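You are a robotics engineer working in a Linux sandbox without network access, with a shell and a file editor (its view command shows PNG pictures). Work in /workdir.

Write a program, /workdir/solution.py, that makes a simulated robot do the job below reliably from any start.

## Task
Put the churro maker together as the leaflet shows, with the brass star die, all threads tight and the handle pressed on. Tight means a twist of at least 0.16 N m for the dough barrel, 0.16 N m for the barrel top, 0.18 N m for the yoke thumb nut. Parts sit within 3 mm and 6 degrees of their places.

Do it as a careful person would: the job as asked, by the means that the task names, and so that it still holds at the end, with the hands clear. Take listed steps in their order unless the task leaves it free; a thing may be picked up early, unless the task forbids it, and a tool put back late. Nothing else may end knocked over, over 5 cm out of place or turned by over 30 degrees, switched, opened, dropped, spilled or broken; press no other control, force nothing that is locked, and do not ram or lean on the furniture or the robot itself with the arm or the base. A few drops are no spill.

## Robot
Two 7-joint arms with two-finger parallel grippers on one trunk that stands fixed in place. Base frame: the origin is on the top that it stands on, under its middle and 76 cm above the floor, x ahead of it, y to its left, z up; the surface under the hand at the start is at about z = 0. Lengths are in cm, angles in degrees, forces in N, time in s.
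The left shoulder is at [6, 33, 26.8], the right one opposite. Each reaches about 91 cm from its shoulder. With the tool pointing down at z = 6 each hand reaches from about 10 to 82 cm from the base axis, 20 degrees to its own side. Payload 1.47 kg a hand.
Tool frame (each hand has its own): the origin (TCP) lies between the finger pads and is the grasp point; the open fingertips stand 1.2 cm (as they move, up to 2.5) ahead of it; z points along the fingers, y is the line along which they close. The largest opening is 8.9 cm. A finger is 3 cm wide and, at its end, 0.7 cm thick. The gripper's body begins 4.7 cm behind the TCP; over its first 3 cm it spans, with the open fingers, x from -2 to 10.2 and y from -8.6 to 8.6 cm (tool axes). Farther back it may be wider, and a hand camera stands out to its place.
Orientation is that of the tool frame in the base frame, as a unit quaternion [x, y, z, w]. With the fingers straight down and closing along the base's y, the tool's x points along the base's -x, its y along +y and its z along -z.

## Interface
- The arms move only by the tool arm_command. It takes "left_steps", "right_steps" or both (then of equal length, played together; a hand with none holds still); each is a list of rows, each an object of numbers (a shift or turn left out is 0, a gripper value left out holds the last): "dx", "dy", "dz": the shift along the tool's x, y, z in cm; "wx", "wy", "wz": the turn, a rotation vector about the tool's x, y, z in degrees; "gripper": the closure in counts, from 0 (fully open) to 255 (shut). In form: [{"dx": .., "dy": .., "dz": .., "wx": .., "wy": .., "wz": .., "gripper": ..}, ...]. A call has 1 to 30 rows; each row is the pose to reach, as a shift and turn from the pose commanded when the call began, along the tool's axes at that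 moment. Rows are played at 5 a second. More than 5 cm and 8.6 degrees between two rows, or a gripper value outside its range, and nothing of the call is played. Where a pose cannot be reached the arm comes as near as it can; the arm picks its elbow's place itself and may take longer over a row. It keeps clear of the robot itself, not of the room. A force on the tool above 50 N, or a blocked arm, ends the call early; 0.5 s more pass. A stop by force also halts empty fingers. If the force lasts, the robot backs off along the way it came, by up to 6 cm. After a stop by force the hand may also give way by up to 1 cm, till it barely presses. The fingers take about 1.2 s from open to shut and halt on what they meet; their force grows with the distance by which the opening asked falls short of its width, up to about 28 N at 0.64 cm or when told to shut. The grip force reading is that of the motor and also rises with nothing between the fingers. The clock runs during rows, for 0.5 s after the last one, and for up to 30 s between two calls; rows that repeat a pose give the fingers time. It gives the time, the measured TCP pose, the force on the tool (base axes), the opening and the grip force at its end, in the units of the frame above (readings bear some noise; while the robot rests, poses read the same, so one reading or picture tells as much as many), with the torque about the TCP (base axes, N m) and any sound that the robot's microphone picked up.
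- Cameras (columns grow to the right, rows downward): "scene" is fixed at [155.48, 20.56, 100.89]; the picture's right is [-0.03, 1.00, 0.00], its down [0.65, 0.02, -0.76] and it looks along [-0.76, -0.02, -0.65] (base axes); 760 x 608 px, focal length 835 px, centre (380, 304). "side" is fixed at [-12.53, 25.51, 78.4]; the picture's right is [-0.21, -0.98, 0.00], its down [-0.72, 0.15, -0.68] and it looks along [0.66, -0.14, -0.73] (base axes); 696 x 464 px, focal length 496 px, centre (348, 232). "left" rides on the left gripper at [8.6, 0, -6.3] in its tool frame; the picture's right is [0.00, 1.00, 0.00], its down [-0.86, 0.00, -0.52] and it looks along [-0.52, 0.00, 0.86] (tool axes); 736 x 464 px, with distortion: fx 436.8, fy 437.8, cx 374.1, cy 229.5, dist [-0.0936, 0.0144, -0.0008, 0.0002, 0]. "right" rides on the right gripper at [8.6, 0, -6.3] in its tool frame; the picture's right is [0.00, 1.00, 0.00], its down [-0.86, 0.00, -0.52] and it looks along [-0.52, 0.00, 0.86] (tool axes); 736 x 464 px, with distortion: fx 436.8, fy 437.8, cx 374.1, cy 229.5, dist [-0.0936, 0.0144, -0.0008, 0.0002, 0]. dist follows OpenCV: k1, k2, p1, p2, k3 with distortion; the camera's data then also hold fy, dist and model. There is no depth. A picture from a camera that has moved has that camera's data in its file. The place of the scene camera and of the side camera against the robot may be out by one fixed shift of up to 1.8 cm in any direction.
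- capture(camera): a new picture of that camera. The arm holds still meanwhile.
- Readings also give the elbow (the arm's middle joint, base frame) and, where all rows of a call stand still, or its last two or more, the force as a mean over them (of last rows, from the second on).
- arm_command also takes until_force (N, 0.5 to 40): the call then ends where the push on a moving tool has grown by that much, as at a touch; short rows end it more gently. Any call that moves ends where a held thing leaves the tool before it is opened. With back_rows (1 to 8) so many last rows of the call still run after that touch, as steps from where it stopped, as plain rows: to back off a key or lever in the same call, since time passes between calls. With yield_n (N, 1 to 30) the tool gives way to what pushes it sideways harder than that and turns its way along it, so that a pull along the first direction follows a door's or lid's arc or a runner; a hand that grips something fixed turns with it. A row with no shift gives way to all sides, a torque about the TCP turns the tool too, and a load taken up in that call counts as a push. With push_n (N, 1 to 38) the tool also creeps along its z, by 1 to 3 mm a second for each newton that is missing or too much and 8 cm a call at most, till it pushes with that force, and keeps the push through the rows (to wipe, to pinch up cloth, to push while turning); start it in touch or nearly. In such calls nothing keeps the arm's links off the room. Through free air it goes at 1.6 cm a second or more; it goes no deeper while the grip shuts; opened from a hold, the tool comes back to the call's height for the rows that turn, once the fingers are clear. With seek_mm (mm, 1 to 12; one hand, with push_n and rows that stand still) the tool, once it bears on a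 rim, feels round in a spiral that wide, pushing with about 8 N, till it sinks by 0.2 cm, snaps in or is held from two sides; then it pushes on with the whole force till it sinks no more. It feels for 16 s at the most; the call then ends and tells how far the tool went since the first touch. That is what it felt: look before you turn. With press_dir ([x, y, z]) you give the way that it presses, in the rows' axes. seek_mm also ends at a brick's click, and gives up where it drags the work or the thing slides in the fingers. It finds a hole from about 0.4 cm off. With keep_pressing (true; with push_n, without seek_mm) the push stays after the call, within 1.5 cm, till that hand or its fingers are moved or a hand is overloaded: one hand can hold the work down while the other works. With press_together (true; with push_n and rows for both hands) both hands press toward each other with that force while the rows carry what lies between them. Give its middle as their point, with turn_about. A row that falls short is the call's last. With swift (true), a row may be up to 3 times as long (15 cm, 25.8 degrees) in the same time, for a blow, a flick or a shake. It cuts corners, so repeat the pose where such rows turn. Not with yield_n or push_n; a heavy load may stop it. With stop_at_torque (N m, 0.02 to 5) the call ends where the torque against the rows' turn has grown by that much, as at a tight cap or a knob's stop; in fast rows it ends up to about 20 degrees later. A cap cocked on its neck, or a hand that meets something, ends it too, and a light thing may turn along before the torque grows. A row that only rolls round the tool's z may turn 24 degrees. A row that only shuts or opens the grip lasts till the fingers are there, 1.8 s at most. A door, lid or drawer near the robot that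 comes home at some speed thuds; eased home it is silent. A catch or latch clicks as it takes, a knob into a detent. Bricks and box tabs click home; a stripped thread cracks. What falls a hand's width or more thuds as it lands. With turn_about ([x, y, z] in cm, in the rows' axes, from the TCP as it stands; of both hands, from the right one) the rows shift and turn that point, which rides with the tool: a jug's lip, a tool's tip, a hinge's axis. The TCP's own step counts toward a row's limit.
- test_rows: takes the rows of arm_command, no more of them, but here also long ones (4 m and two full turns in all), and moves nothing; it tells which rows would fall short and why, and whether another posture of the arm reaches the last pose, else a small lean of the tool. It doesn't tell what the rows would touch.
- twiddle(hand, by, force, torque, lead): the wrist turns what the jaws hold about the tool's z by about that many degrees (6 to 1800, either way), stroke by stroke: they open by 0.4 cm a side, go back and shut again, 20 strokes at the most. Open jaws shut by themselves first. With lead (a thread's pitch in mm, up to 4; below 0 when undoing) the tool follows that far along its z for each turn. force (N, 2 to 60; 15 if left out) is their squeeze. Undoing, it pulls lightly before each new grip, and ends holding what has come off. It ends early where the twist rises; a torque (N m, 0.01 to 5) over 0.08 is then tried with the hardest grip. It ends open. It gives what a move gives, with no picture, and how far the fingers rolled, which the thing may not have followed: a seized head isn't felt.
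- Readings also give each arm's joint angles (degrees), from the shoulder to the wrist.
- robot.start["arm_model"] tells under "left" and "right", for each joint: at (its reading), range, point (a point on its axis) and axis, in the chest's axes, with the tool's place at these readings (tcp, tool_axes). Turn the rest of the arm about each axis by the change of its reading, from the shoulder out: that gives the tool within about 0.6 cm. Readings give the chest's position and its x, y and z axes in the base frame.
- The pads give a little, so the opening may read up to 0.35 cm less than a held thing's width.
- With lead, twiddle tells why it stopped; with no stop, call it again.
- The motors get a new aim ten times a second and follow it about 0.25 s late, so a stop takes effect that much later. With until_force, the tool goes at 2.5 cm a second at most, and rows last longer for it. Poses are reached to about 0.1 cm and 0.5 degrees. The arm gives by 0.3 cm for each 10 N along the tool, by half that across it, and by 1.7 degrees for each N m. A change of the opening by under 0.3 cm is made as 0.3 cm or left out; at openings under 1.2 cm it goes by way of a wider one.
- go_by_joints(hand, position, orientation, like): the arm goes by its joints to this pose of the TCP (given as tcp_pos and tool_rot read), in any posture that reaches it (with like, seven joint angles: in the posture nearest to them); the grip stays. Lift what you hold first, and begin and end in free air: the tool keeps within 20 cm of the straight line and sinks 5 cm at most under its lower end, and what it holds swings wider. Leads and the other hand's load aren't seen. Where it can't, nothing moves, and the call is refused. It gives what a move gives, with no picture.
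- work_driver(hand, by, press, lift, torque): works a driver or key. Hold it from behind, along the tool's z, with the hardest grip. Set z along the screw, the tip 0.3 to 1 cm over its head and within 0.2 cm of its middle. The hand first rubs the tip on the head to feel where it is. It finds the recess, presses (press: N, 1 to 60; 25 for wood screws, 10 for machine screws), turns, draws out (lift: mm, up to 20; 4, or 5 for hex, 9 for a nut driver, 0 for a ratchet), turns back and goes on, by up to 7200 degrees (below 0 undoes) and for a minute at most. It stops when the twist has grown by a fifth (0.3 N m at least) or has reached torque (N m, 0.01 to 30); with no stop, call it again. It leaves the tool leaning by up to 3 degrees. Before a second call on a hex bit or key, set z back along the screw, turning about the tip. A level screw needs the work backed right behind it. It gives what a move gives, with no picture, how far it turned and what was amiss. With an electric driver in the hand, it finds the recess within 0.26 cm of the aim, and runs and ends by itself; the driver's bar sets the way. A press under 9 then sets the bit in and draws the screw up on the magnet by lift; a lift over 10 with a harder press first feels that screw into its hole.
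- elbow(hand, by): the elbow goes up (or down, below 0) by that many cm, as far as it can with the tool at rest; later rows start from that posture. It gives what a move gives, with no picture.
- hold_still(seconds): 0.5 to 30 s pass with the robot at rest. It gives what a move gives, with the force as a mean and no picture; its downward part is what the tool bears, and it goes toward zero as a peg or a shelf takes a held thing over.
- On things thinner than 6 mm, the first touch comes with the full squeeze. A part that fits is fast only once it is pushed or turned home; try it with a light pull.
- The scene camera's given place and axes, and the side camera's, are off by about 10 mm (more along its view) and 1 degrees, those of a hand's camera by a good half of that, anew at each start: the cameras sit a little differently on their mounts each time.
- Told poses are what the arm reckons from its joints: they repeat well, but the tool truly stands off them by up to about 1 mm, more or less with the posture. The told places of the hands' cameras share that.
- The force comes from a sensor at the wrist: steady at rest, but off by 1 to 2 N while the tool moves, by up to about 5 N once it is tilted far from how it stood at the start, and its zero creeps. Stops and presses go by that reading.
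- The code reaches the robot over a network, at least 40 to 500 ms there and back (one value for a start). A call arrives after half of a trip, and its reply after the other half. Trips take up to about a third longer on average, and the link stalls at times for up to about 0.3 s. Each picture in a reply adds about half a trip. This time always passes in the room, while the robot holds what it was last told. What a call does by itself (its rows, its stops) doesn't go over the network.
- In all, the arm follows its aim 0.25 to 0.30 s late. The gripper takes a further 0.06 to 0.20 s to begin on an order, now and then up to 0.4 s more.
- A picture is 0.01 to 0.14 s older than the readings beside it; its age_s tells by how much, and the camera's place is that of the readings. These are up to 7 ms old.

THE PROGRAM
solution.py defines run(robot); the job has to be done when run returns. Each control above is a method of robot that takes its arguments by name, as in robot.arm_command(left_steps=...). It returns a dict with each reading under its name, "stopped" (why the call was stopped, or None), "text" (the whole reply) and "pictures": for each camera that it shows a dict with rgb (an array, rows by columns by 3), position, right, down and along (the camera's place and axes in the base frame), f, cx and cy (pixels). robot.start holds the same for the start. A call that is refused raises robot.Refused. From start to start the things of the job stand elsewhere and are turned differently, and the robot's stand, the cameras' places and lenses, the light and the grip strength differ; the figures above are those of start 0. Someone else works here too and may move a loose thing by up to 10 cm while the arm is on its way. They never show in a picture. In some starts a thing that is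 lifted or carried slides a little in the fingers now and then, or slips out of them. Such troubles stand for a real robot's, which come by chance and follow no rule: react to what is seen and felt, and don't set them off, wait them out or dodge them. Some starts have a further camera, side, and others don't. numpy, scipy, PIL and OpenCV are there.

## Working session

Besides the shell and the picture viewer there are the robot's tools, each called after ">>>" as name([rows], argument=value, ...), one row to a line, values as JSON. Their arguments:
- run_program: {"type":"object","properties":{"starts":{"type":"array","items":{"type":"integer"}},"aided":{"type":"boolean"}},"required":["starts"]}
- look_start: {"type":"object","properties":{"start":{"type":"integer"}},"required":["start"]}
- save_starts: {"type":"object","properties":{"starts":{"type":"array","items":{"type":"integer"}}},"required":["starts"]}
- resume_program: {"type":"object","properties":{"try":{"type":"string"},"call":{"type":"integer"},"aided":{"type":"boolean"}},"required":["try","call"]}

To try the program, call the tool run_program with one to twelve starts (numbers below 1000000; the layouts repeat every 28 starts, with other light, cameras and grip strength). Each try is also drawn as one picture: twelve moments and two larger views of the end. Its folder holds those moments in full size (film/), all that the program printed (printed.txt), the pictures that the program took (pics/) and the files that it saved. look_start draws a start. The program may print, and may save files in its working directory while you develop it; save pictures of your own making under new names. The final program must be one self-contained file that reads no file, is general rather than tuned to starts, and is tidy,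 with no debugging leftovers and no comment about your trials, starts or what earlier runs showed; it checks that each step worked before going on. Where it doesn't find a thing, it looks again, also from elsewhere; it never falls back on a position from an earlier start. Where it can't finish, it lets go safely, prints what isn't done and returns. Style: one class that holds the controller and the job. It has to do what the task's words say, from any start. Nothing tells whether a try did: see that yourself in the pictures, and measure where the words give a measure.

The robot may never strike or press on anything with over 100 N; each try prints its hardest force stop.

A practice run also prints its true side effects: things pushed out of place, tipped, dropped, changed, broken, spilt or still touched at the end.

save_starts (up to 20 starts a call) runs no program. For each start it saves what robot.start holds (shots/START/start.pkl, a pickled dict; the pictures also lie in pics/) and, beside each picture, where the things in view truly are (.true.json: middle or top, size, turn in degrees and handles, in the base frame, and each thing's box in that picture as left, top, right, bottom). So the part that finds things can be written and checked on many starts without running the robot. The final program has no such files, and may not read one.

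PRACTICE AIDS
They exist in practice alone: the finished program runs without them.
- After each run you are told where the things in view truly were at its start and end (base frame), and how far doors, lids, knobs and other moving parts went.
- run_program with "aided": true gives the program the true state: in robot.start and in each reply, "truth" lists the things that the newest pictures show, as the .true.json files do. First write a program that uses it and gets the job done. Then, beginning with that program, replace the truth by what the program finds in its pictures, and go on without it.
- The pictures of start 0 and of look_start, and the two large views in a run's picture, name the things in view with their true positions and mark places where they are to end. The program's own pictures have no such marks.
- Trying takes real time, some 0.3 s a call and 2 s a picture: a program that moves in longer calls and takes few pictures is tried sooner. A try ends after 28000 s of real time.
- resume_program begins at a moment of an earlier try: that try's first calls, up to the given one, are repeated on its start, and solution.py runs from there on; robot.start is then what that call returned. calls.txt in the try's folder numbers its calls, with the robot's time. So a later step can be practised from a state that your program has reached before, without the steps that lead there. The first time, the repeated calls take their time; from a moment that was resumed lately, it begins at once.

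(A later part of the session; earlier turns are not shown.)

View /workdir/runs/043_start504/film.png

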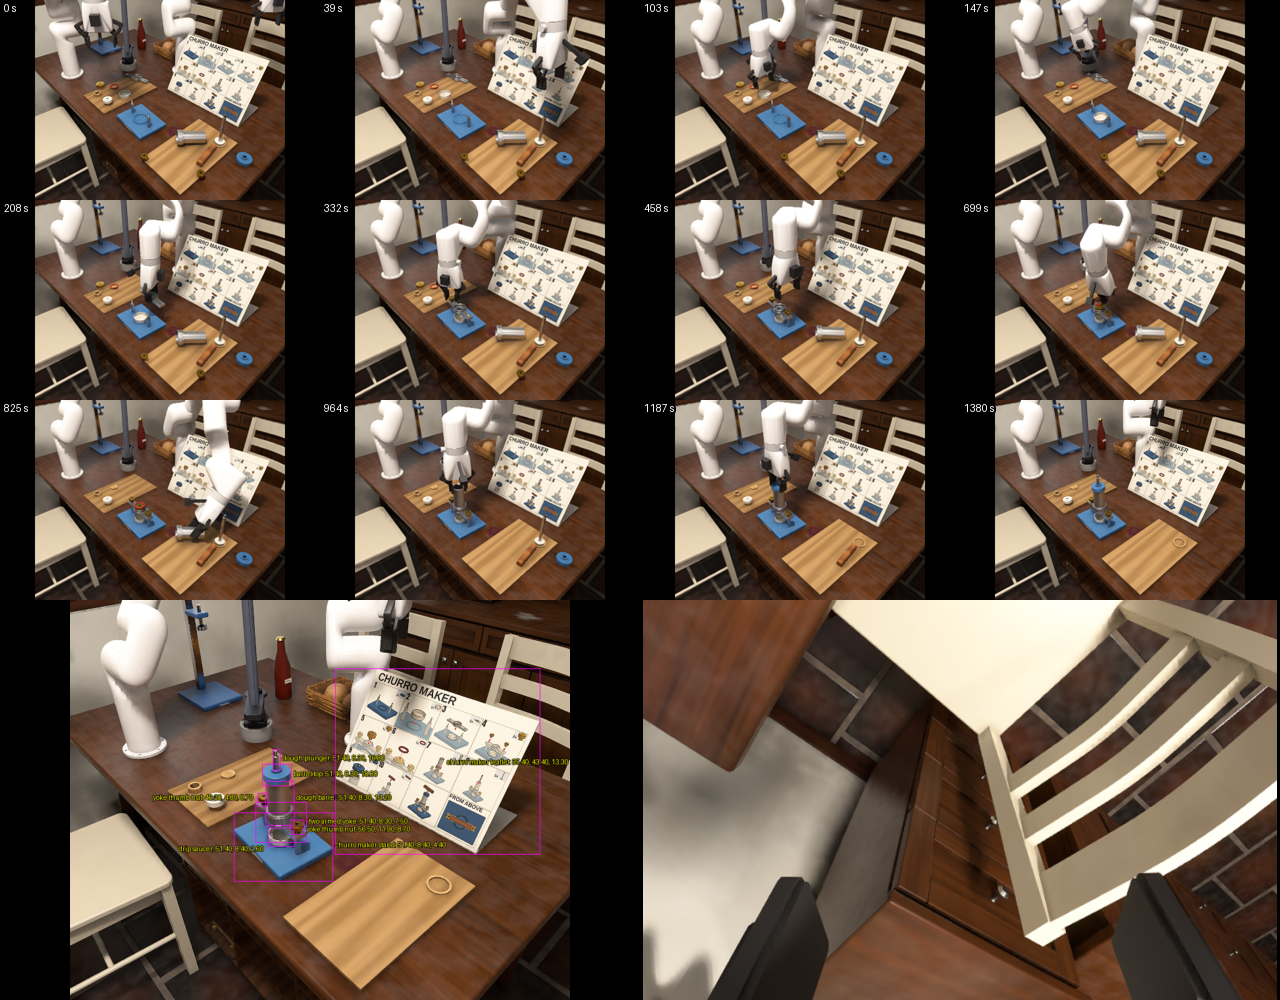

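```bash
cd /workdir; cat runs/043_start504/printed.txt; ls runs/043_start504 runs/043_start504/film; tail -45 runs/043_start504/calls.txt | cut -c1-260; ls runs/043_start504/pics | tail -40
```

```text
The drip saucer is in place.
Trying again: the fingers didn't get the yoke.
The yoke is in place.
The thumb nut is in place.
The thumb nut is in place.
The star die is in place.
The gasket is in place.
The barrel is in place.
The plunger is in place.
Trying again: the barrel top slipped out of the fingers.
The barrel top is in place.
Trying again: the handle slipped out of the fingers.
Giving up: the handle isn't found. Not fitted: handle.
runs/043_start504:
calls.txt
film
film.png
pics
printed.txt
solution.py

runs/043_start504/film:
00_0s.png
01_39s.png
02_103s.png
03_147s.png
04_208s.png
05_332s.png
06_458s.png
07_699s.png
08_825s.png
09_964s.png
10_1187s.png
11_1380s.png
624 1290.1 s arm_command
625 1291.7 s go_by_joints
626 1292.0 s capture
627 1294.7 s go_by_joints
628 1295.0 s capture
629 1297.5 s go_by_joints
630 1297.8 s capture
631 1301.2 s arm_command
632 1304.6 s go_by_joints
633 1304.9 s capture
634 1306.5 s go_by_joints
635 1306.8 s capture
636 1308.7 s go_by_joints
637 1309.0 s capture
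638 1313.0 s go_by_joints
639 1313.3 s capture
640 1317.8 s go_by_joints
641 1318.0 s capture
642 1324.0 s arm_command
643 1326.4 s go_by_joints
644 1326.7 s capture
645 1328.7 s go_by_joints
646 1329.0 s capture
647 1330.7 s go_by_joints
648 1331.0 s capture
649 1334.2 s go_by_joints
650 1334.5 s capture
651 1338.3 s go_by_joints
652 1338.6 s capture
653 1342.9 s go_by_joints
654 1343.2 s capture
655 1348.1 s go_by_joints
656 1348.4 s capture
657 1354.7 s go_by_joints
658 1355.0 s capture
659 1358.6 s go_by_joints
660 1358.8 s capture
661 1361.9 s go_by_joints
662 1362.2 s capture
663 1364.3 s go_by_joints
664 1364.6 s capture
665 1367.5 s go_by_joints
666 1367.8 s capture
667 1377.2 s arm_command
668 1379.9 s go_by_joints
684_left.json
684_left.png
686_left.json
686_left.png
688_left.json
688_left.png
691_left.json
691_left.png
693_left.json
693_left.png
695_left.json
695_left.png
697_left.json
697_left.png
700_left.json
700_left.png
703_left.json
703_left.png
705_left.json
705_left.png
707_left.json
707_left.png
709_left.json
709_left.png
711_left.json
711_left.png
713_left.json
713_left.png
715_left.json
715_left.png
717_left.json
717_left.png
719_left.json
719_left.png
721_left.json
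721_left.png
723_left.json
723_left.png
725_left.json
725_left.png
```

>>> run_program(starts=[516,517,518,519,520,521,522,523,524,525,526,527])

```text
start 516: the program ran to its end; ended at 1210 s after 690 calls; force stops 0; side effects: none; picture: runs/044_start516/film.png
truly, at the start (base frame, cm): churro maker stand middle [46.1, -11.9, 4.4], turned 66.0 degrees; drip saucer middle [44.5, -30.8, 1.7], turned 77.0 degrees; two-armed yoke middle [35.1, -33.8, 1.8], turned 77.0 degrees; star die middle [37.0, -48.4, 1.6], turned -24.0 degrees; die gasket middle [42.3, -40.6, 1.9], turned 77.0 degrees; dough plunger middle [59.5, 27.8, 7.3], turned -128.0 degrees; yoke thumb nut middle [39.1, 20.5, 2.0], turned 129.0 degrees; yoke thumb nut middle [66.5, 9.8, 2.0], turned 162.0 degrees; dough barrel middle [43.2, 13.1, 6.4], turned 77.0 degrees; barrel top middle [57.2, 17.2, 2.0], turned 167.0 degrees; cross handle middle [51.1, 31.7, 1.6], turned -111.0 degrees; churro maker leaflet middle [20.1, 5.5, 13.3], turned 78.0 degrees; churro barrel board middle [54.0, 15.2, 0.7], turned 77.0 degrees; churro die board middle [42.4, -35.5, 1.2], turned 77.0 degrees; plain die middle [54.3, -33.0, 2.6], turned 77.0 degrees
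truly, at the end (base frame, cm): churro maker stand middle [46.1, -11.9, 4.4], turned 66.0 degrees; drip saucer middle [46.2, -11.9, 2.6], turned 84.0 degrees; two-armed yoke middle [46.2, -11.9, 7.5], turned 66.0 degrees; star die middle [46.2, -11.9, 7.7], turned 104.0 degrees; die gasket middle [46.2, -11.9, 9.2], turned 128.0 degrees; dough plunger middle [46.2, -11.8, 16.8], turned -48.0 degrees; yoke thumb nut middle [48.7, -6.2, 8.7], turned -129.0 degrees; yoke thumb nut middle [43.6, -17.5, 8.7], turned 17.0 degrees; dough barrel middle [46.2, -11.9, 13.2], turned -117.0 degrees; barrel top middle [46.2, -11.9, 18.8], turned 93.0 degrees; cross handle middle [46.2, -11.8, 24.0], turned -115.0 degrees; crown capper middle [4.0, -82.6, 18.5], turned 167.0 degrees; churro maker leaflet middle [20.1, 5.5, 13.3], turned 78.0 degrees
The drip saucer is in place.
The yoke is in place.
The thumb nut is in place.
The thumb nut is in place.
The star die is in place.
The gasket is in place.
The barrel is in place.
The plunger is in place.
The barrel top is in place.
The handle is in place.

start 517: the program ran to its end; ended at 1253 s after 604 calls; force stops 0; side effects: none; picture: runs/044_start517/film.png
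truly, at the start (base frame, cm): churro maker stand middle [41.5, 32.1, 4.4], turned 18.0 degrees; drip saucer middle [33.3, 13.9, 1.7], turned 54.0 degrees; two-armed yoke middle [16.4, 15.6, 1.8], turned 2.0 degrees; star die middle [29.5, -3.1, 1.6], turned -86.0 degrees; die gasket middle [27.4, 5.9, 1.9], turned 54.0 degrees; dough plunger middle [54.1, 63.4, 8.2], turned 54.0 degrees; yoke thumb nut middle [62.6, 44.5, 2.0], turned 97.0 degrees; yoke thumb nut middle [72.0, 54.7, 2.0], turned 3.0 degrees; dough barrel middle [49.3, 55.2, 6.4], turned 54.0 degrees; barrel top middle [69.6, 41.9, 2.0], turned 147.0 degrees; cross handle middle [66.0, 62.7, 1.8], turned -67.0 degrees; plain die middle [41.3, 8.0, 2.6], turned 54.0 degrees; churro maker leaflet middle [23.0, 59.3, 13.3], turned 58.0 degrees; churro die board middle [29.5, 10.5, 1.2], turned 54.0 degrees; churro barrel board middle [60.0, 52.9, 0.7], turned 54.0 degrees
truly, at the end (base frame, cm): churro maker stand middle [41.5, 32.1, 4.4], turned 18.0 degrees; drip saucer middle [41.4, 32.1, 2.6], turned 42.0 degrees; two-armed yoke middle [41.5, 32.1, 7.5], turned 17.0 degrees; star die middle [41.6, 32.0, 7.7], turned 14.0 degrees; die gasket middle [41.6, 32.0, 9.2], turned 100.0 degrees; dough plunger middle [41.6, 32.1, 16.8], turned 131.0 degrees; yoke thumb nut middle [35.6, 30.2, 8.7], turned 49.0 degrees; yoke thumb nut middle [47.4, 34.0, 8.7], turned 106.0 degrees; dough barrel middle [41.5, 32.1, 13.2], turned 82.0 degrees; barrel top middle [41.5, 32.1, 18.8], turned -42.0 degrees; cross handle middle [41.6, 32.1, 24.0], turned -162.0 degrees; churro maker leaflet middle [23.0, 59.3, 13.3], turned 58.0 degrees; plain die middle [41.3, 8.1, 2.6], turned 54.0 degrees
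The drip saucer is in place.
The yoke is in place.
The thumb nut is in place.
The thumb nut is in place.
The star die is in place.
The gasket is in place.
The barrel is in place.
The plunger is in place.
The barrel top is in place.
The handle is in place.

start 518: the program ran to its end; ended at 1268 s after 632 calls; force stops 0; side effects: none; picture: runs/044_start518/film.png
truly, at the start (base frame, cm): churro maker stand middle [46.9, 23.8, 4.4], turned 58.0 degrees; drip saucer middle [35.1, 7.1, 1.7], turned 48.0 degrees; two-armed yoke middle [17.7, 8.2, 1.8], turned 28.0 degrees; star die middle [24.7, -6.5, 1.6], turned -173.0 degrees; die gasket middle [28.4, -0.4, 1.9], turned 48.0 degrees; dough plunger middle [68.4, 42.0, 8.2], turned 106.0 degrees; yoke thumb nut middle [67.2, 34.3, 2.0], turned -69.0 degrees; yoke thumb nut middle [80.3, 35.6, 2.0], turned 19.0 degrees; dough barrel middle [56.6, 45.0, 3.6], turned 25.0 degrees; barrel top middle [78.6, 52.9, 1.1], turned 9.0 degrees; cross handle middle [66.7, 59.0, 1.7], turned -2.0 degrees; churro maker leaflet middle [29.6, 53.0, 13.3], turned 47.0 degrees; plain die middle [42.5, 0.4, 2.6], turned 48.0 degrees; churro die board middle [31.0, 4.0, 1.2], turned 48.0 degrees; churro barrel board middle [65.6, 42.8, 0.7], turned 48.0 degrees
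truly, at the end (base frame, cm): churro maker stand middle [46.9, 23.8, 4.4], turned 58.0 degrees; drip saucer middle [47.0, 23.8, 2.6], turned -149.0 degrees; two-armed yoke middle [46.9, 23.8, 7.5], turned 58.0 degrees; star die middle [47.0, 23.8, 7.7], turned 2.0 degrees; die gasket middle [47.0, 23.9, 9.2], turned 84.0 degrees; dough plunger middle [46.9, 23.8, 16.8], turned 2.0 degrees; yoke thumb nut middle [43.6, 18.6, 8.7], turned 162.0 degrees; yoke thumb nut middle [50.3, 29.1, 8.7], turned -123.0 degrees; dough barrel middle [46.9, 23.8, 13.2], turned 85.0 degrees; barrel top middle [46.9, 23.8, 18.8], turned -14.0 degrees; cross handle middle [46.9, 23.8, 24.0], turned -122.0 degrees; churro maker leaflet middle [29.6, 53.0, 13.3], turned 47.0 degrees
The drip saucer is in place.
The yoke is in place.
The thumb nut is in place.
Trying again: the fingers didn't get the thumb nut.
The thumb nut is in place.
The star die is in place.
The gasket is in place.
The barrel is in place.
The plunger is in place.
The barrel top is in place.
The handle is in place.

start 519: the program ran to its end; ended at 1364 s after 630 calls; force stops 0; side effects: none; picture: runs/044_start519/film.png
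truly, at the start (base frame, cm): churro maker stand middle [46.5, 28.1, 4.4], turned 60.0 degrees; drip saucer middle [34.7, 9.9, 1.7], turned 49.0 degrees; two-armed yoke middle [19.2, 18.3, 1.8], turned 78.0 degrees; star die middle [26.1, -7.1, 1.6], turned 58.0 degrees; die gasket middle [28.2, 2.3, 1.9], turned 49.0 degrees; dough plunger middle [64.9, 63.8, 7.3], turned 20.0 degrees; yoke thumb nut middle [64.9, 33.2, 2.0], turned 169.0 degrees; yoke thumb nut middle [79.3, 41.1, 2.0], turned -111.0 degrees; dough barrel middle [55.8, 51.7, 3.8], turned 48.0 degrees; barrel top middle [62.5, 46.1, 2.0], turned 170.0 degrees; cross handle middle [71.1, 47.8, 2.0], turned 139.0 degrees; plain die middle [42.3, 3.4, 2.6], turned 49.0 degrees; churro maker leaflet middle [27.0, 57.5, 13.3], turned 49.0 degrees; churro die board middle [30.7, 6.7, 1.2], turned 49.0 degrees
truly, at the end (base frame, cm): churro maker stand middle [46.5, 28.1, 4.4], turned 60.0 degrees; drip saucer middle [46.5, 28.0, 2.6], turned 48.0 degrees; two-armed yoke middle [46.5, 28.1, 7.5], turned 60.0 degrees; star die middle [46.5, 28.1, 7.7], turned 4.0 degrees; die gasket middle [46.6, 28.0, 9.2], turned 76.0 degrees; dough plunger middle [46.4, 28.0, 16.8], turned -100.0 degrees; yoke thumb nut middle [43.3, 22.7, 8.7], turned -165.0 degrees; yoke thumb nut middle [49.6, 33.5, 8.7], turned -119.0 degrees; dough barrel middle [46.5, 28.1, 13.2], turned -167.0 degrees; barrel top middle [46.5, 28.1, 18.9], turned -46.0 degrees; cross handle middle [46.4, 28.0, 24.0], turned -119.0 degrees; churro maker leaflet middle [27.0, 57.5, 13.3], turned 49.0 degrees
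The drip saucer is in place.
The yoke is in place.
Trying again: the thumb nut isn't where it was.
The thumb nut is in place.
The thumb nut is in place.
The star die is in place.
The gasket is in place.
The barrel is in place.
The plunger is in place.
The barrel top is in place.
The handle is in place.

start 520: the program ran to its end; ended at 1808 s after 835 calls; force stops 0; side effects: none; picture: runs/044_start520/film.png
truly, at the start (base frame, cm): churro maker stand middle [54.9, 0.3, 4.4], turned 58.0 degrees; drip saucer middle [36.9, -12.1, 1.7], turned 48.0 degrees; two-armed yoke middle [24.3, -25.7, 0.9], turned -43.0 degrees; star die middle [35.5, -23.5, 2.5], turned 38.0 degrees; die gasket middle [30.1, -19.5, 1.9], turned 48.0 degrees; dough plunger middle [86.5, 32.7, 1.1], turned -10.0 degrees; yoke thumb nut middle [81.6, 12.1, 1.1], turned -129.0 degrees; yoke thumb nut middle [71.4, 41.7, 1.1], turned -1.0 degrees; dough barrel middle [57.1, 28.9, 3.6], turned 31.0 degrees; barrel top middle [74.0, 12.6, 2.0], turned 40.0 degrees; cross handle middle [67.9, 18.6, 2.0], turned -109.0 degrees; churro maker leaflet middle [31.5, 33.4, 13.3], turned 45.0 degrees; plain die middle [44.3, -18.8, 2.6], turned 48.0 degrees; churro die board middle [32.8, -15.1, 1.2], turned 48.0 degrees
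truly, at the end (base frame, cm): churro maker stand middle [54.8, 0.3, 4.4], turned 58.0 degrees; drip saucer middle [54.9, 0.2, 2.6], turned -180.0 degrees; two-armed yoke middle [54.8, 0.2, 7.5], turned -123.0 degrees; star die middle [54.9, 0.2, 7.7], turned -27.0 degrees; die gasket middle [54.9, 0.3, 9.2], turned 95.0 degrees; dough plunger middle [54.7, 0.2, 16.8], turned 151.0 degrees; yoke thumb nut middle [51.5, -5.0, 8.7], turned -50.0 degrees; yoke thumb nut middle [58.2, 5.5, 8.7], turned 110.0 degrees; dough barrel middle [54.8, 0.2, 13.2], turned -71.0 degrees; barrel top middle [54.8, 0.2, 18.9], turned 2.0 degrees; cross handle middle [54.7, 0.2, 24.0], turned -122.0 degrees; churro maker leaflet middle [31.6, 33.3, 13.3], turned 46.0 degrees
The drip saucer is in place.
The yoke is in place.
The thumb nut is in place.
The thumb nut is in place.
The star die is in place.
The gasket is in place.
The barrel is in place.
The plunger is in place.
The barrel top is in place.
The handle is in place.

start 521: the program ran to its end; ended at 1323 s after 663 calls; force stops 0; side effects: none; picture: runs/044_start521/film.png
truly, at the start (base frame, cm): churro maker stand middle [51.4, 12.1, 4.4], turned 35.0 degrees; drip saucer middle [34.4, 3.5, 1.7], turned 39.0 degrees; two-armed yoke middle [20.4, 5.7, 1.8], turned -130.0 degrees; star die middle [33.8, -13.7, 2.5], turned -142.0 degrees; die gasket middle [26.6, -2.7, 1.9], turned 39.0 degrees; dough plunger middle [65.4, 32.6, 8.2], turned 133.0 degrees; yoke thumb nut middle [73.7, 19.6, 2.0], turned 107.0 degrees; yoke thumb nut middle [75.1, 48.4, 1.2], turned 126.0 degrees; dough barrel middle [79.1, 34.8, 3.5], turned 42.0 degrees; barrel top middle [82.8, 26.6, 2.0], turned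 59.0 degrees; cross handle middle [76.1, 41.4, 2.0], turned -156.0 degrees; plain die middle [40.7, -4.3, 2.6], turned 39.0 degrees; churro maker leaflet middle [35.4, 48.9, 13.3], turned 40.0 degrees; churro die board middle [29.9, 1.2, 1.2], turned 39.0 degrees
truly, at the end (base frame, cm): churro maker stand middle [51.4, 12.1, 4.4], turned 35.0 degrees; drip saucer middle [51.3, 12.1, 2.6], turned -136.0 degrees; two-armed yoke middle [51.5, 12.2, 7.5], turned 35.0 degrees; star die middle [51.5, 12.2, 7.7], turned -65.0 degrees; die gasket middle [51.6, 12.2, 9.2], turned 62.0 degrees; dough plunger middle [51.5, 12.2, 16.8], turned -42.0 degrees; yoke thumb nut middle [46.3, 8.6, 8.7], turned -122.0 degrees; yoke thumb nut middle [56.5, 15.7, 8.7], turned -40.0 degrees; dough barrel middle [51.5, 12.2, 13.2], turned -87.0 degrees; barrel top middle [51.5, 12.2, 18.9], turned 45.0 degrees; cross handle middle [51.5, 12.2, 24.0], turned 36.0 degrees; churro maker leaflet middle [35.4, 48.9, 13.3], turned 40.0 degrees
The drip saucer is in place.
The yoke is in place.
The thumb nut is in place.
The thumb nut is in place.
The star die is in place.
The gasket is in place.
The barrel is in place.
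The plunger is in place.
The barrel top is in place.
The handle is in place.

start 522: the program ran to its end; ended at 1112 s after 605 calls; force stops 0; side effects: none; picture: runs/044_start522/film.png
truly, at the start (base frame, cm): churro maker stand middle [49.6, 20.1, 4.4], turned 44.0 degrees; drip saucer middle [32.6, 7.4, 1.7], turned 46.0 degrees; two-armed yoke middle [16.9, 14.7, 1.8], turned 118.0 degrees; star die middle [37.1, -10.2, 2.5], turned 66.0 degrees; die gasket middle [25.7, 0.2, 1.9], turned 46.0 degrees; dough plunger middle [70.7, 56.1, 7.3], turned -114.0 degrees; yoke thumb nut middle [61.7, 31.3, 2.0], turned 32.0 degrees; yoke thumb nut middle [75.8, 36.1, 2.0], turned -30.0 degrees; dough barrel middle [80.2, 44.1, 3.1], turned 54.0 degrees; barrel top middle [54.3, 48.5, 2.0], turned -82.0 degrees; cross handle middle [67.0, 48.6, 2.0], turned 126.0 degrees; plain die middle [39.9, 0.5, 2.6], turned 46.0 degrees; churro die board middle [28.5, 4.5, 1.2], turned 46.0 degrees; churro maker leaflet middle [30.0, 52.0, 13.3], turned 46.0 degrees
truly, at the end (base frame, cm): churro maker stand middle [49.6, 20.1, 4.4], turned 44.0 degrees; drip saucer middle [49.6, 20.0, 2.6], turned -57.0 degrees; two-armed yoke middle [49.7, 20.1, 7.5], turned -136.0 degrees; star die middle [49.6, 20.2, 7.7], turned -91.0 degrees; die gasket middle [49.6, 20.2, 9.2], turned 84.0 degrees; dough plunger middle [49.7, 20.1, 16.8], turned -144.0 degrees; yoke thumb nut middle [45.1, 15.8, 8.7], turned 82.0 degrees; yoke thumb nut middle [54.1, 24.4, 8.7], turned 42.0 degrees; dough barrel middle [49.7, 20.1, 13.2], turned -122.0 degrees; barrel top middle [49.7, 20.1, 18.9], turned 142.0 degrees; cross handle middle [49.7, 20.1, 24.0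], turned -136.0 degrees; churro maker leaflet middle [30.0, 52.0, 13.3], turned 46.0 degrees
The drip saucer is in place.
The yoke is in place.
The thumb nut is in place.
The thumb nut is in place.
The star die is in place.
The gasket is in place.
The barrel is in place.
The plunger is in place.
The barrel top is in place.
The handle is in place.

start 523: the program ran to its end; ended at 81 s after 40 calls; force stops 0; side effects: none; picture: runs/044_start523/film.png
truly, at the start (base frame, cm): churro maker stand middle [46.3, -1.0, 4.4], turned 35.0 degrees; drip saucer middle [22.4, 4.2, 1.6], turned -98.0 degrees; two-armed yoke middle [21.7, -8.0, 1.8], turned 35.0 degrees; star die middle [28.4, -22.3, 2.5], turned 110.0 degrees; die gasket middle [22.5, -17.8, 1.9], turned 35.0 degrees; dough plunger middle [79.4, 23.2, 2.3], turned 80.0 degrees; yoke thumb nut middle [69.7, -0.3, 2.0], turned -36.0 degrees; yoke thumb nut middle [83.3, 9.5, 2.0], turned 166.0 degrees; barrel top middle [79.9, 20.4, 1.8], turned 4.0 degrees; cross handle middle [71.3, 13.1, 2.0], turned 46.0 degrees; plain die middle [36.4, -20.2, 2.6], turned 35.0 degrees; churro die board middle [26.0, -14.1, 1.2], turned 35.0 degrees; churro maker leaflet middle [58.3, 20.4, 9.0], turned 68.0 degrees
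truly, at the end (base frame, cm): churro maker stand middle [46.3, -1.0, 4.4], turned 35.0 degrees; drip saucer middle [22.4, 4.2, 1.6], turned -98.0 degrees; two-armed yoke middle [21.7, -8.0, 1.8], turned 35.0 degrees; star die middle [28.4, -22.3, 2.5], turned 110.0 degrees; die gasket middle [22.5, -17.8, 1.9], turned 35.0 degrees; dough plunger middle [79.4, 23.2, 2.3], turned 80.0 degrees; yoke thumb nut middle [69.7, -0.3, 2.0], turned -36.0 degrees; yoke thumb nut middle [83.3, 9.5, 2.0], turned 166.0 degrees; barrel top middle [79.9, 20.4, 1.8], turned 4.0 degrees; cross handle middle [71.3, 13.1, 2.0], turned 46.0 degrees; churro maker leaflet middle [58.3, 20.4, 9.0], turned 68.0 degrees
Giving up: the leaflet lies over the stand. Not fitted: drip saucer, yoke, thumb nut, thumb nut, star die, gasket, barrel, plunger, barrel top, handle.

start 524: the program ran to its end; ended at 1138 s after 604 calls; force stops 0; side effects: none; picture: runs/044_start524/film.png
truly, at the start (base frame, cm): churro maker stand middle [49.0, 26.0, 4.4], turned 54.0 degrees; drip saucer middle [35.9, 8.2, 1.7], turned 48.0 degrees; two-armed yoke middle [17.7, 12.1, 1.8], turned -152.0 degrees; star die middle [27.2, -8.6, 1.6], turned -172.0 degrees; die gasket middle [29.2, 0.8, 1.9], turned 48.0 degrees; dough plunger middle [71.5, 35.7, 8.2], turned -123.0 degrees; yoke thumb nut middle [73.5, 30.3, 2.0], turned 146.0 degrees; yoke thumb nut middle [68.1, 59.9, 1.1], turned 176.0 degrees; dough barrel middle [56.3, 47.0, 6.4], turned 48.0 degrees; barrel top middle [66.7, 41.1, 2.0], turned -38.0 degrees; cross handle middle [79.1, 49.3, 1.6], turned -15.0 degrees; churro maker leaflet middle [28.2, 54.4, 13.3], turned 42.0 degrees; plain die middle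 [43.3, 1.4, 2.6], turned 48.0 degrees; churro die board middle [31.8, 5.1, 1.2], turned 48.0 degrees; churro barrel board middle [66.8, 43.6, 0.7], turned 48.0 degrees
truly, at the end (base frame, cm): churro maker stand middle [49.0, 26.0, 4.4], turned 54.0 degrees; drip saucer middle [49.0, 26.0, 2.6], turned 175.0 degrees; two-armed yoke middle [49.1, 25.9, 7.5], turned 54.0 degrees; star die middle [49.0, 26.0, 7.7], turned -73.0 degrees; die gasket middle [49.1, 25.9, 9.2], turned 81.0 degrees; dough plunger middle [49.1, 25.9, 16.8], turned -129.0 degrees; yoke thumb nut middle [45.3, 21.0, 8.7], turned 158.0 degrees; yoke thumb nut middle [52.7, 30.9, 8.7], turned -83.0 degrees; dough barrel middle [49.1, 25.9, 13.2], turned 123.0 degrees; barrel top middle [49.1, 25.9, 18.9], turned 54.0 degrees; cross handle middle [49.1, 25.9, 24.0], turned -126.0 degrees; churro maker leaflet middle [28.2, 54.4, 13.3], turned 42.0 degrees
The drip saucer is in place.
The yoke is in place.
The thumb nut is in place.
Trying again: the thumb nut isn't where it was.
The thumb nut is in place.
The star die is in place.
The gasket is in place.
The barrel is in place.
The plunger is in place.
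The barrel top is in place.
The handle is in place.

start 525: the program ran to its end; ended at 1268 s after 707 calls; force stops 0; side effects: none; picture: runs/044_start525/film.png
truly, at the start (base frame, cm): churro maker stand middle [45.2, 32.5, 4.4], turned 64.0 degrees; drip saucer middle [34.5, 13.2, 1.7], turned 54.0 degrees; two-armed yoke middle [20.5, 0.7, 0.9], turned -35.0 degrees; star die middle [17.5, 19.5, 2.5], turned 19.0 degrees; die gasket middle [28.6, 5.2, 1.9], turned 54.0 degrees; dough plunger middle [59.8, 63.6, 8.2], turned 59.0 degrees; yoke thumb nut middle [72.8, 37.8, 1.1], turned 106.0 degrees; yoke thumb nut middle [78.6, 44.2, 1.2], turned 55.0 degrees; dough barrel middle [47.1, 56.8, 3.6], turned 175.0 degrees; barrel top middle [78.1, 55.5, 1.5], turned -165.0 degrees; cross handle middle [63.8, 52.6, 2.0], turned -98.0 degrees; churro maker leaflet middle [24.9, 57.1, 13.3], turned 57.0 degrees; plain die middle [42.6, 7.3, 2.6], turned 54.0 degrees; churro barrel board middle [61.5, 51.7, 0.7], turned 54.0 degrees; churro die board middle [30.8, 9.8, 1.2], turned 54.0 degrees
truly, at the end (base frame, cm): churro maker stand middle [45.1, 32.5, 4.4], turned 64.0 degrees; drip saucer middle [45.1, 32.6, 2.6], turned -17.0 degrees; two-armed yoke middle [45.1, 32.5, 7.5], turned -116.0 degrees; star die middle [45.2, 32.5, 7.7], turned 69.0 degrees; die gasket middle [45.2, 32.5, 9.2], turned 107.0 degrees; dough plunger middle [45.1, 32.5, 16.8], turned -160.0 degrees; yoke thumb nut middle [42.4, 26.9, 8.7], turned 104.0 degrees; yoke thumb nut middle [47.8, 38.1, 8.7], turned 122.0 degrees; dough barrel middle [45.1, 32.5, 13.2], turned 113.0 degrees; barrel top middle [45.1, 32.5, 18.9], turned -60.0 degrees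; cross handle middle [45.1, 32.5, 24.0], turned -115.0 degrees; churro maker leaflet middle [24.9, 57.1, 13.3], turned 57.0 degrees
The drip saucer is in place.
The yoke is in place.
The thumb nut is in place.
The thumb nut is in place.
The star die is in place.
The gasket is in place.
The barrel is in place.
The plunger is in place.
The barrel top is in place.
Trying again: the handle slipped out of the fingers.
The handle is in place.

start 526: the program ran to its end; ended at 1364 s after 703 calls; force stops 0; side effects: none; picture: runs/044_start526/film.png
truly, at the start (base frame, cm): churro maker stand middle [49.3, -9.6, 4.4], turned 95.0 degrees; drip saucer middle [44.8, -28.4, 1.7], turned 79.0 degrees; two-armed yoke middle [35.5, -31.7, 1.8], turned 79.0 degrees; star die middle [25.2, -27.4, 1.6], turned 62.0 degrees; die gasket middle [42.9, -38.2, 1.9], turned 79.0 degrees; dough plunger middle [54.8, 21.1, 8.2], turned -162.0 degrees; yoke thumb nut middle [39.8, 32.6, 1.1], turned 148.0 degrees; yoke thumb nut middle [59.5, 12.0, 2.0], turned 173.0 degrees; dough barrel middle [43.2, 16.4, 3.6], turned 4.0 degrees; barrel top middle [61.3, 27.6, 1.7], turned 72.0 degrees; cross handle middle [69.9, 13.5, 1.7], turned -91.0 degrees; churro barrel board middle [52.9, 17.9, 0.7], turned 79.0 degrees; plain die middle [54.6, -30.3, 2.6], turned 79.0 degrees; churro die board middle [42.9, -33.1, 1.2], turned 79.0 degrees; churro maker leaflet middle [18.2, 7.0, 13.3], turned 78.0 degrees
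truly, at the end (base frame, cm): churro maker stand middle [49.2, -9.5, 4.4], turned 94.0 degrees; drip saucer middle [49.3, -9.6, 2.6], turned 102.0 degrees; two-armed yoke middle [49.3, -9.6, 7.5], turned 95.0 degrees; star die middle [49.4, -9.6, 7.7], turned -36.0 degrees; die gasket middle [49.4, -9.6, 9.2], turned 111.0 degrees; dough plunger middle [49.3, -9.7, 16.8], turned 8.0 degrees; yoke thumb nut middle [48.8, -3.4, 8.7], turned 107.0 degrees; yoke thumb nut middle [49.7, -15.7, 8.7], turned 67.0 degrees; dough barrel middle [49.3, -9.6, 13.2], turned -57.0 degrees; barrel top middle [49.3, -9.6, 18.9], turned -175.0 degrees; cross handle middle [49.3, -9.7, 24.0], turned -85.0 degrees; capper bell middle [6.2, -79.9, 26.5], slid to -0.0 (shut 0.0, open 2.0); crown capper middle [5.9, -81.4, 18.5], turned 169.0 degrees; churro maker leaflet middle [18.2, 7.0, 13.3], turned 78.0 degrees; unsealed sauce bottle middle [-10.4, -60.4, 10.7], turned 169.0 degrees
truly, parts that move: capper bell slides from 0 (shut) to 20 (open) mm: -0 at the start, -0 to -0 on the way, -0 at the end
The drip saucer is in place.
The yoke is in place.
The thumb nut is in place.
The thumb nut is in place.
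Trying again: the star die slipped out of the fingers.
The star die is in place.
The gasket is in place.
The barrel is in place.
The plunger is in place.
The barrel top is in place.
The handle is in place.

start 527: the program ran to its end; ended at 1212 s after 667 calls; force stops 0; side effects: none; picture: runs/044_start527/film.png
truly, at the start (base frame, cm): churro maker stand middle [49.7, 31.6, 4.4], turned 70.0 degrees; drip saucer middle [35.4, 18.9, 1.7], turned 53.0 degrees; two-armed yoke middle [20.1, 18.4, 1.8], turned -142.0 degrees; star die middle [40.2, 4.4, 2.5], turned -9.0 degrees; die gasket middle [29.4, 10.9, 1.9], turned 53.0 degrees; dough plunger middle [61.5, 76.1, 7.3], turned -121.0 degrees; yoke thumb nut middle [69.1, 44.5, 2.0], turned 77.0 degrees; yoke thumb nut middle [73.8, 47.8, 2.0], turned 95.0 degrees; dough barrel middle [52.5, 64.6, 3.8], turned 13.0 degrees; barrel top middle [65.4, 51.8, 2.0], turned 106.0 degrees; cross handle middle [79.3, 64.7, 1.1], turned 101.0 degrees; plain die middle [43.4, 12.9, 2.6], turned 53.0 degrees; churro maker leaflet middle [24.9, 64.7, 13.3], turned 46.0 degrees; churro die board middle [31.6, 15.5, 1.2], turned 53.0 degrees; churro barrel board middle [62.8, 57.1, 0.7], turned 53.0 degrees
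truly, at the end (base frame, cm): churro maker stand middle [49.6, 31.6, 4.4], turned 70.0 degrees; drip saucer middle [49.6, 31.6, 2.6], turned -57.0 degrees; two-armed yoke middle [49.7, 31.6, 7.5], turned -111.0 degrees; star die middle [49.7, 31.6, 7.7], turned 120.0 degrees; die gasket middle [49.7, 31.6, 9.2], turned 85.0 degrees; dough plunger middle [49.7, 31.6, 16.8], turned -173.0 degrees; yoke thumb nut middle [47.5, 25.8, 8.7], turned 93.0 degrees; yoke thumb nut middle [51.8, 37.4, 8.7], turned -67.0 degrees; dough barrel middle [49.7, 31.6, 13.2], turned 24.0 degrees; barrel top middle [49.7, 31.6, 18.8], turned -102.0 degrees; cross handle middle [49.7, 31.6, 24.0], turned -111.0 degrees; plain die middle [43.4, 12.9, 2.6], turned 53.0 degrees; churro die board middle [31.6, 15.5, 1.2], turned 53.0 degrees
The drip saucer is in place.
The yoke is in place.
The thumb nut is in place.
The thumb nut is in place.
The star die is in place.
The gasket is in place.
Trying again: the barrel isn't where it was.
The barrel is in place.
The plunger is in place.
The barrel top is in place.
The handle is in place.
```

```bash
cd /workdir; sed -n 555,625p runs/043_start504/calls.txt | cut -c1-200; ls runs/043_start504/pics | grep png | tail -60 | tr '\n' ' '
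```

```text
555 1147.8 s arm_command
556 1149.4 s arm_command
557 1152.7 s go_by_joints
558 1152.9 s capture
559 1156.4 s go_by_joints
560 1156.7 s capture
561 1160.1 s go_by_joints
562 1160.4 s capture
563 1168.1 s go_by_joints
564 1168.4 s capture
565 1170.2 s arm_command
566 1173.6 s arm_command
567 1175.3 s arm_command
568 1179.3 s arm_command
569 1180.7 s arm_command
570 1184.3 s arm_command
571 1185.3 s arm_command
572 1187.0 s arm_command
573 1191.8 s arm_command
574 1192.8 s arm_command
575 1194.2 s arm_command
576 1197.9 s arm_command
577 1199.3 s arm_command
578 1204.5 s arm_command
579 1205.9 s arm_command
580 1209.7 s arm_command
581 1210.7 s arm_command
582 1212.3 s arm_command
583 1219.0 s arm_command
584 1220.2 s arm_command
585 1221.4 s arm_command
586 1222.6 s arm_command
587 1223.8 s arm_command
588 1225.1 s arm_command
589 1226.3 s arm_command
590 1227.3 s arm_command
591 1229.3 s arm_command
592 1231.0 s arm_command
593 1233.8 s go_by_joints
594 1234.1 s capture
595 1237.5 s go_by_joints
596 1237.8 s capture
597 1241.3 s go_by_joints
598 1241.6 s capture
599 1245.0 s arm_command
600 1246.7 s go_by_joints
601 1247.0 s capture
602 1250.5 s go_by_joints
603 1250.8 s capture
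604 1254.2 s go_by_joints
605 1254.5 s capture
606 1259.7 s go_by_joints
607 1260.0 s capture
608 1261.8 s arm_command
609 1265.2 s arm_command
610 1267.0 s arm_command
611 1269.0 s arm_command
612 1270.8 s go_by_joints
613 1273.0 s go_by_joints
614 1274.5 s arm_command
615 1276.9 s arm_command
616 1278.5 s go_by_joints
617 1278.8 s capture
618 1280.2 s go_by_joints
619 1282.8 s go_by_joints
620 1284.1 s go_by_joints
621 1284.3 s capture
622 1287.2 s go_by_joints
623 1287.5 s capture
624 1290.1 s arm_command
625 1291.7 s go_by_joints
494_left.png 496_left.png 529_left.png 531_left.png 533_left.png 536_left.png 538_left.png 540_left.png 542_left.png 550_left.png 552_left.png 554_left.png 563_left.png 565_left.png 567_left.png 571_left.png 573_left.png 575_left.png 577_left.png 585_left.png 587_left.png 589_left.png 591_left.png 599_left.png 603_left.png 606_left.png 614_left.png 616_left.png 618_left.png 620_left.png 651_left.png 653_left.png 655_left.png 658_left.png 661_left.png 663_left.png 665_left.png 675_left.png 679_left.png 681_left.png 684_left.png 686_left.png 688_left.png 691_left.png 693_left.png 695_left.png 697_left.png 700_left.png 703_left.png 705_left.png 707_left.png 709_left.png 711_left.png 713_left.png 715_left.png 717_left.png 719_left.png 721_left.png 723_left.png 725_left.png 
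```

>>> run_program(starts=[528,529,530,531])

```text
start 528: the program ran to its end; ended at 1301 s after 648 calls; force stops 0; side effects: none; picture: runs/045_start528/film.png
truly, at the start (base frame, cm): churro maker stand middle [51.3, 31.1, 4.4], turned 64.0 degrees; drip saucer middle [35.5, 15.0, 1.7], turned 56.0 degrees; two-armed yoke middle [19.2, 8.3, 1.8], turned -153.0 degrees; star die middle [31.2, -2.7, 1.6], turned -153.0 degrees; die gasket middle [29.8, 6.8, 1.9], turned 56.0 degrees; dough plunger middle [64.4, 77.0, 1.0], turned -17.0 degrees; yoke thumb nut middle [59.9, 43.6, 2.0], turned -138.0 degrees; yoke thumb nut middle [70.0, 62.7, 1.1], turned -61.0 degrees; dough barrel middle [48.4, 58.4, 3.6], turned -98.0 degrees; barrel top middle [61.2, 52.9, 2.0], turned 128.0 degrees; cross handle middle [67.5, 56.7, 2.0], turned 146.0 degrees; churro maker leaflet middle [24.0, 58.5, 13.3], turned 50.0 degrees; plain die middle [43.7, 9.4, 2.6], turned 56.0 degrees; churro die board middle [31.8, 11.5, 1.2], turned 56.0 degrees
truly, at the end (base frame, cm): churro maker stand middle [51.3, 31.1, 4.4], turned 64.0 degrees; drip saucer middle [51.3, 31.2, 2.6], turned 179.0 degrees; two-armed yoke middle [51.3, 31.2, 7.5], turned 64.0 degrees; star die middle [51.4, 31.2, 7.7], turned 136.0 degrees; die gasket middle [51.4, 31.2, 9.2], turned 94.0 degrees; dough plunger middle [51.4, 31.2, 16.8], turned -174.0 degrees; yoke thumb nut middle [48.5, 25.6, 8.7], turned -58.0 degrees; yoke thumb nut middle [54.0, 36.7, 8.7], turned -96.0 degrees; dough barrel middle [51.3, 31.2, 13.2], turned -168.0 degrees; barrel top middle [51.3, 31.2, 18.9], turned 126.0 degrees; cross handle middle [51.4, 31.2, 24.0], turned -117.0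 degrees; churro maker leaflet middle [24.0, 58.5, 13.3], turned 50.0 degrees; plain die middle [43.7, 9.4, 2.6], turned 56.0 degrees
The drip saucer is in place.
The yoke is in place.
The thumb nut is in place.
The thumb nut is in place.
The star die is in place.
The gasket is in place.
The barrel is in place.
The plunger is in place.
The barrel top is in place.
The handle is in place.

start 529: the program ran to its end; ended at 1392 s after 724 calls; force stops 0; side effects: none; picture: runs/045_start529/film.png
truly, at the start (base frame, cm): churro maker stand middle [52.0, 0.2, 4.4], turned 77.0 degrees; drip saucer middle [50.9, -19.0, 1.7], turned 77.0 degrees; two-armed yoke middle [33.4, -23.5, 1.8], turned 127.0 degrees; star die middle [61.0, -28.5, 2.5], turned 175.0 degrees; die gasket middle [48.6, -28.7, 1.9], turned 77.0 degrees; dough plunger middle [74.1, 37.9, 7.3], turned -22.0 degrees; yoke thumb nut middle [73.3, 18.2, 2.0], turned -155.0 degrees; yoke thumb nut middle [50.8, 38.6, 2.0], turned -131.0 degrees; dough barrel middle [57.5, 29.6, 3.6], turned -3.0 degrees; barrel top middle [60.5, 41.1, 1.1], turned 160.0 degrees; cross handle middle [70.0, 29.1, 2.0], turned -21.0 degrees; plain die middle [60.6, -21.2, 2.6], turned 77.0 degrees; churro die board middle [48.8, -23.6, 1.2], turned 77.0 degrees
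truly, at the end (base frame, cm): churro maker stand middle [51.9, 0.3, 4.4], turned 77.0 degrees; drip saucer middle [51.9, 0.3, 2.6], turned 170.0 degrees; two-armed yoke middle [51.9, 0.3, 7.5], turned 77.0 degrees; star die middle [52.0, 0.3, 7.7], turned 8.0 degrees; die gasket middle [52.0, 0.2, 9.2], turned 95.0 degrees; dough plunger middle [51.9, 0.3, 16.8], turned -48.0 degrees; yoke thumb nut middle [50.5, -5.8, 8.7], turned 171.0 degrees; yoke thumb nut middle [53.3, 6.3, 8.7], turned -177.0 degrees; dough barrel middle [51.9, 0.3, 13.2], turned -53.0 degrees; barrel top middle [51.9, 0.3, 18.8], turned -175.0 degrees; cross handle middle [51.9, 0.3, 24.0], turned -103.0 degrees; capper bell middle [10.6, -69.2, 26.5], slid to -0.0 (shut 0.0, open 2.0); capper lever middle [9.9, -72.2, 50.7], turned to -80.0 degrees (shut -80.0, open 20.0); crown capper middle [10.3, -70.7, 18.5], turned 167.0 degrees; churro maker leaflet middle [22.1, 17.1, 13.3], turned 81.0 degrees; unsealed sauce bottle middle [-5.3, -49.2, 10.7], turned 167.0 degrees
truly, parts that move: capper bell slides from 0 (shut) to 20 (open) mm: -0 at the start, -0 to -0 on the way, -0 at the end; capper lever turns from -80 (shut) to 20 (open) degrees: -80 at the start, -80 to -80 on the way, -80 at the end
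The drip saucer is in place.
The yoke is in place.
The thumb nut is in place.
The thumb nut is in place.
The star die is in place.
The gasket is in place.
The barrel is in place.
The plunger is in place.
Trying again: the fingers didn't get the barrel top.
The barrel top is in place.
Trying again: the handle slipped out of the fingers.
The handle is in place.

start 530: the program ran to its end; ended at 1303 s after 718 calls; force stops 0; side effects: none; picture: runs/045_start530/film.png
truly, at the start (base frame, cm): churro maker stand middle [49.9, 7.4, 4.4], turned 59.0 degrees; drip saucer middle [41.1, -13.4, 1.7], turned 57.0 degrees; two-armed yoke middle [23.8, -16.8, 1.8], turned -97.0 degrees; star die middle [48.3, -27.2, 2.5], turned 0.0 degrees; die gasket middle [35.6, -21.8, 1.9], turned 57.0 degrees; dough plunger middle [69.6, 43.6, 7.3], turned 119.0 degrees; yoke thumb nut middle [73.8, 11.4, 2.0], turned 44.0 degrees; yoke thumb nut middle [79.1, 17.9, 2.0], turned -164.0 degrees; dough barrel middle [52.4, 30.3, 3.5], turned 125.0 degrees; barrel top middle [69.2, 23.8, 2.0], turned 145.0 degrees; cross handle middle [65.6, 36.2, 2.0], turned -54.0 degrees; churro maker leaflet middle [26.5, 32.4, 13.3], turned 58.0 degrees; churro die board middle [37.5, -17.1, 1.2], turned 57.0 degrees; plain die middle [49.5, -18.9, 2.6], turned 57.0 degrees; churro barrel board middle [65.8, 26.6, 0.7], turned 57.0 degrees
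truly, at the end (base frame, cm): churro maker stand middle [49.9, 7.4, 4.4], turned 59.0 degrees; drip saucer middle [49.9, 7.3, 2.6], turned 130.0 degrees; two-armed yoke middle [49.9, 7.4, 7.5], turned -122.0 degrees; star die middle [49.9, 7.3, 7.7], turned 28.0 degrees; die gasket middle [50.0, 7.3, 9.2], turned 94.0 degrees; dough plunger middle [49.9, 7.4, 16.8], turned 42.0 degrees; yoke thumb nut middle [46.6, 2.1, 8.7], turned 22.0 degrees; yoke thumb nut middle [53.1, 12.7, 8.7], turned -166.0 degrees; dough barrel middle [49.9, 7.4, 13.2], turned 69.0 degrees; barrel top middle [49.9, 7.4, 18.8], turned 124.0 degrees; cross handle middle [49.9, 7.4, 24.0], turned -121.0 degrees; churro maker leaflet middle [26.5, 32.4, 13.3], turned 58.0 degrees
The drip saucer is in place.
The yoke is in place.
The thumb nut is in place.
The thumb nut is in place.
The star die is in place.
The gasket is in place.
Trying again: the barrel slipped out of the fingers.
The barrel is in place.
The plunger is in place.
Trying again: the barrel top slipped out of the fingers.
The barrel top is in place.
The handle is in place.

start 531: the program ran to its end; ended at 1263 s after 649 calls; force stops 0; side effects: none; picture: runs/045_start531/film.png
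truly, at the start (base frame, cm): churro maker stand middle [46.7, 34.8, 4.4], turned 52.0 degrees; drip saucer middle [35.5, 20.4, 1.7], turned 54.0 degrees; two-armed yoke middle [23.4, 1.4, 0.9], turned 158.0 degrees; star die middle [45.4, 5.2, 1.6], turned 161.0 degrees; die gasket middle [29.6, 12.3, 1.9], turned 54.0 degrees; dough plunger middle [82.6, 69.0, 1.0], turned -2.0 degrees; yoke thumb nut middle [68.7, 45.8, 2.0], turned 60.0 degrees; yoke thumb nut middle [64.9, 57.2, 2.0], turned 2.0 degrees; dough barrel middle [54.9, 63.8, 3.6], turned -5.0 degrees; barrel top middle [58.6, 74.6, 1.9], turned 159.0 degrees; cross handle middle [71.3, 65.4, 1.9], turned -126.0 degrees; churro maker leaflet middle [23.3, 66.7, 13.3], turned 55.0 degrees; plain die middle [43.6, 14.5, 2.6], turned 54.0 degrees; churro die board middle [31.7, 17.0, 1.2], turned 54.0 degrees
truly, at the end (base frame, cm): churro maker stand middle [46.7, 34.8, 4.4], turned 52.0 degrees; drip saucer middle [46.7, 34.7, 2.6], turned -44.0 degrees; two-armed yoke middle [46.7, 34.8, 7.5], turned -128.0 degrees; star die middle [46.8, 34.8, 7.7], turned -163.0 degrees; die gasket middle [46.8, 34.9, 9.2], turned 109.0 degrees; dough plunger middle [46.7, 34.8, 16.8], turned 54.0 degrees; yoke thumb nut middle [42.9, 29.9, 8.7], turned -106.0 degrees; yoke thumb nut middle [50.5, 39.6, 8.7], turned -159.0 degrees; dough barrel middle [46.7, 34.8, 13.2], turned 86.0 degrees; barrel top middle [46.7, 34.8, 18.8], turned 117.0 degrees; cross handle middle [46.7, 34.8, 24.0], turned -127.0 degrees; plain die middle [43.6, 14.5, 2.6], turned 54.0 degrees; churro die board middle [31.7, 16.9, 1.2], turned 54.0 degrees
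The drip saucer is in place.
The yoke is in place.
The thumb nut is in place.
The thumb nut is in place.
The star die is in place.
The gasket is in place.
The barrel is in place.
The plunger is in place.
The barrel top is in place.
The handle is in place.
```

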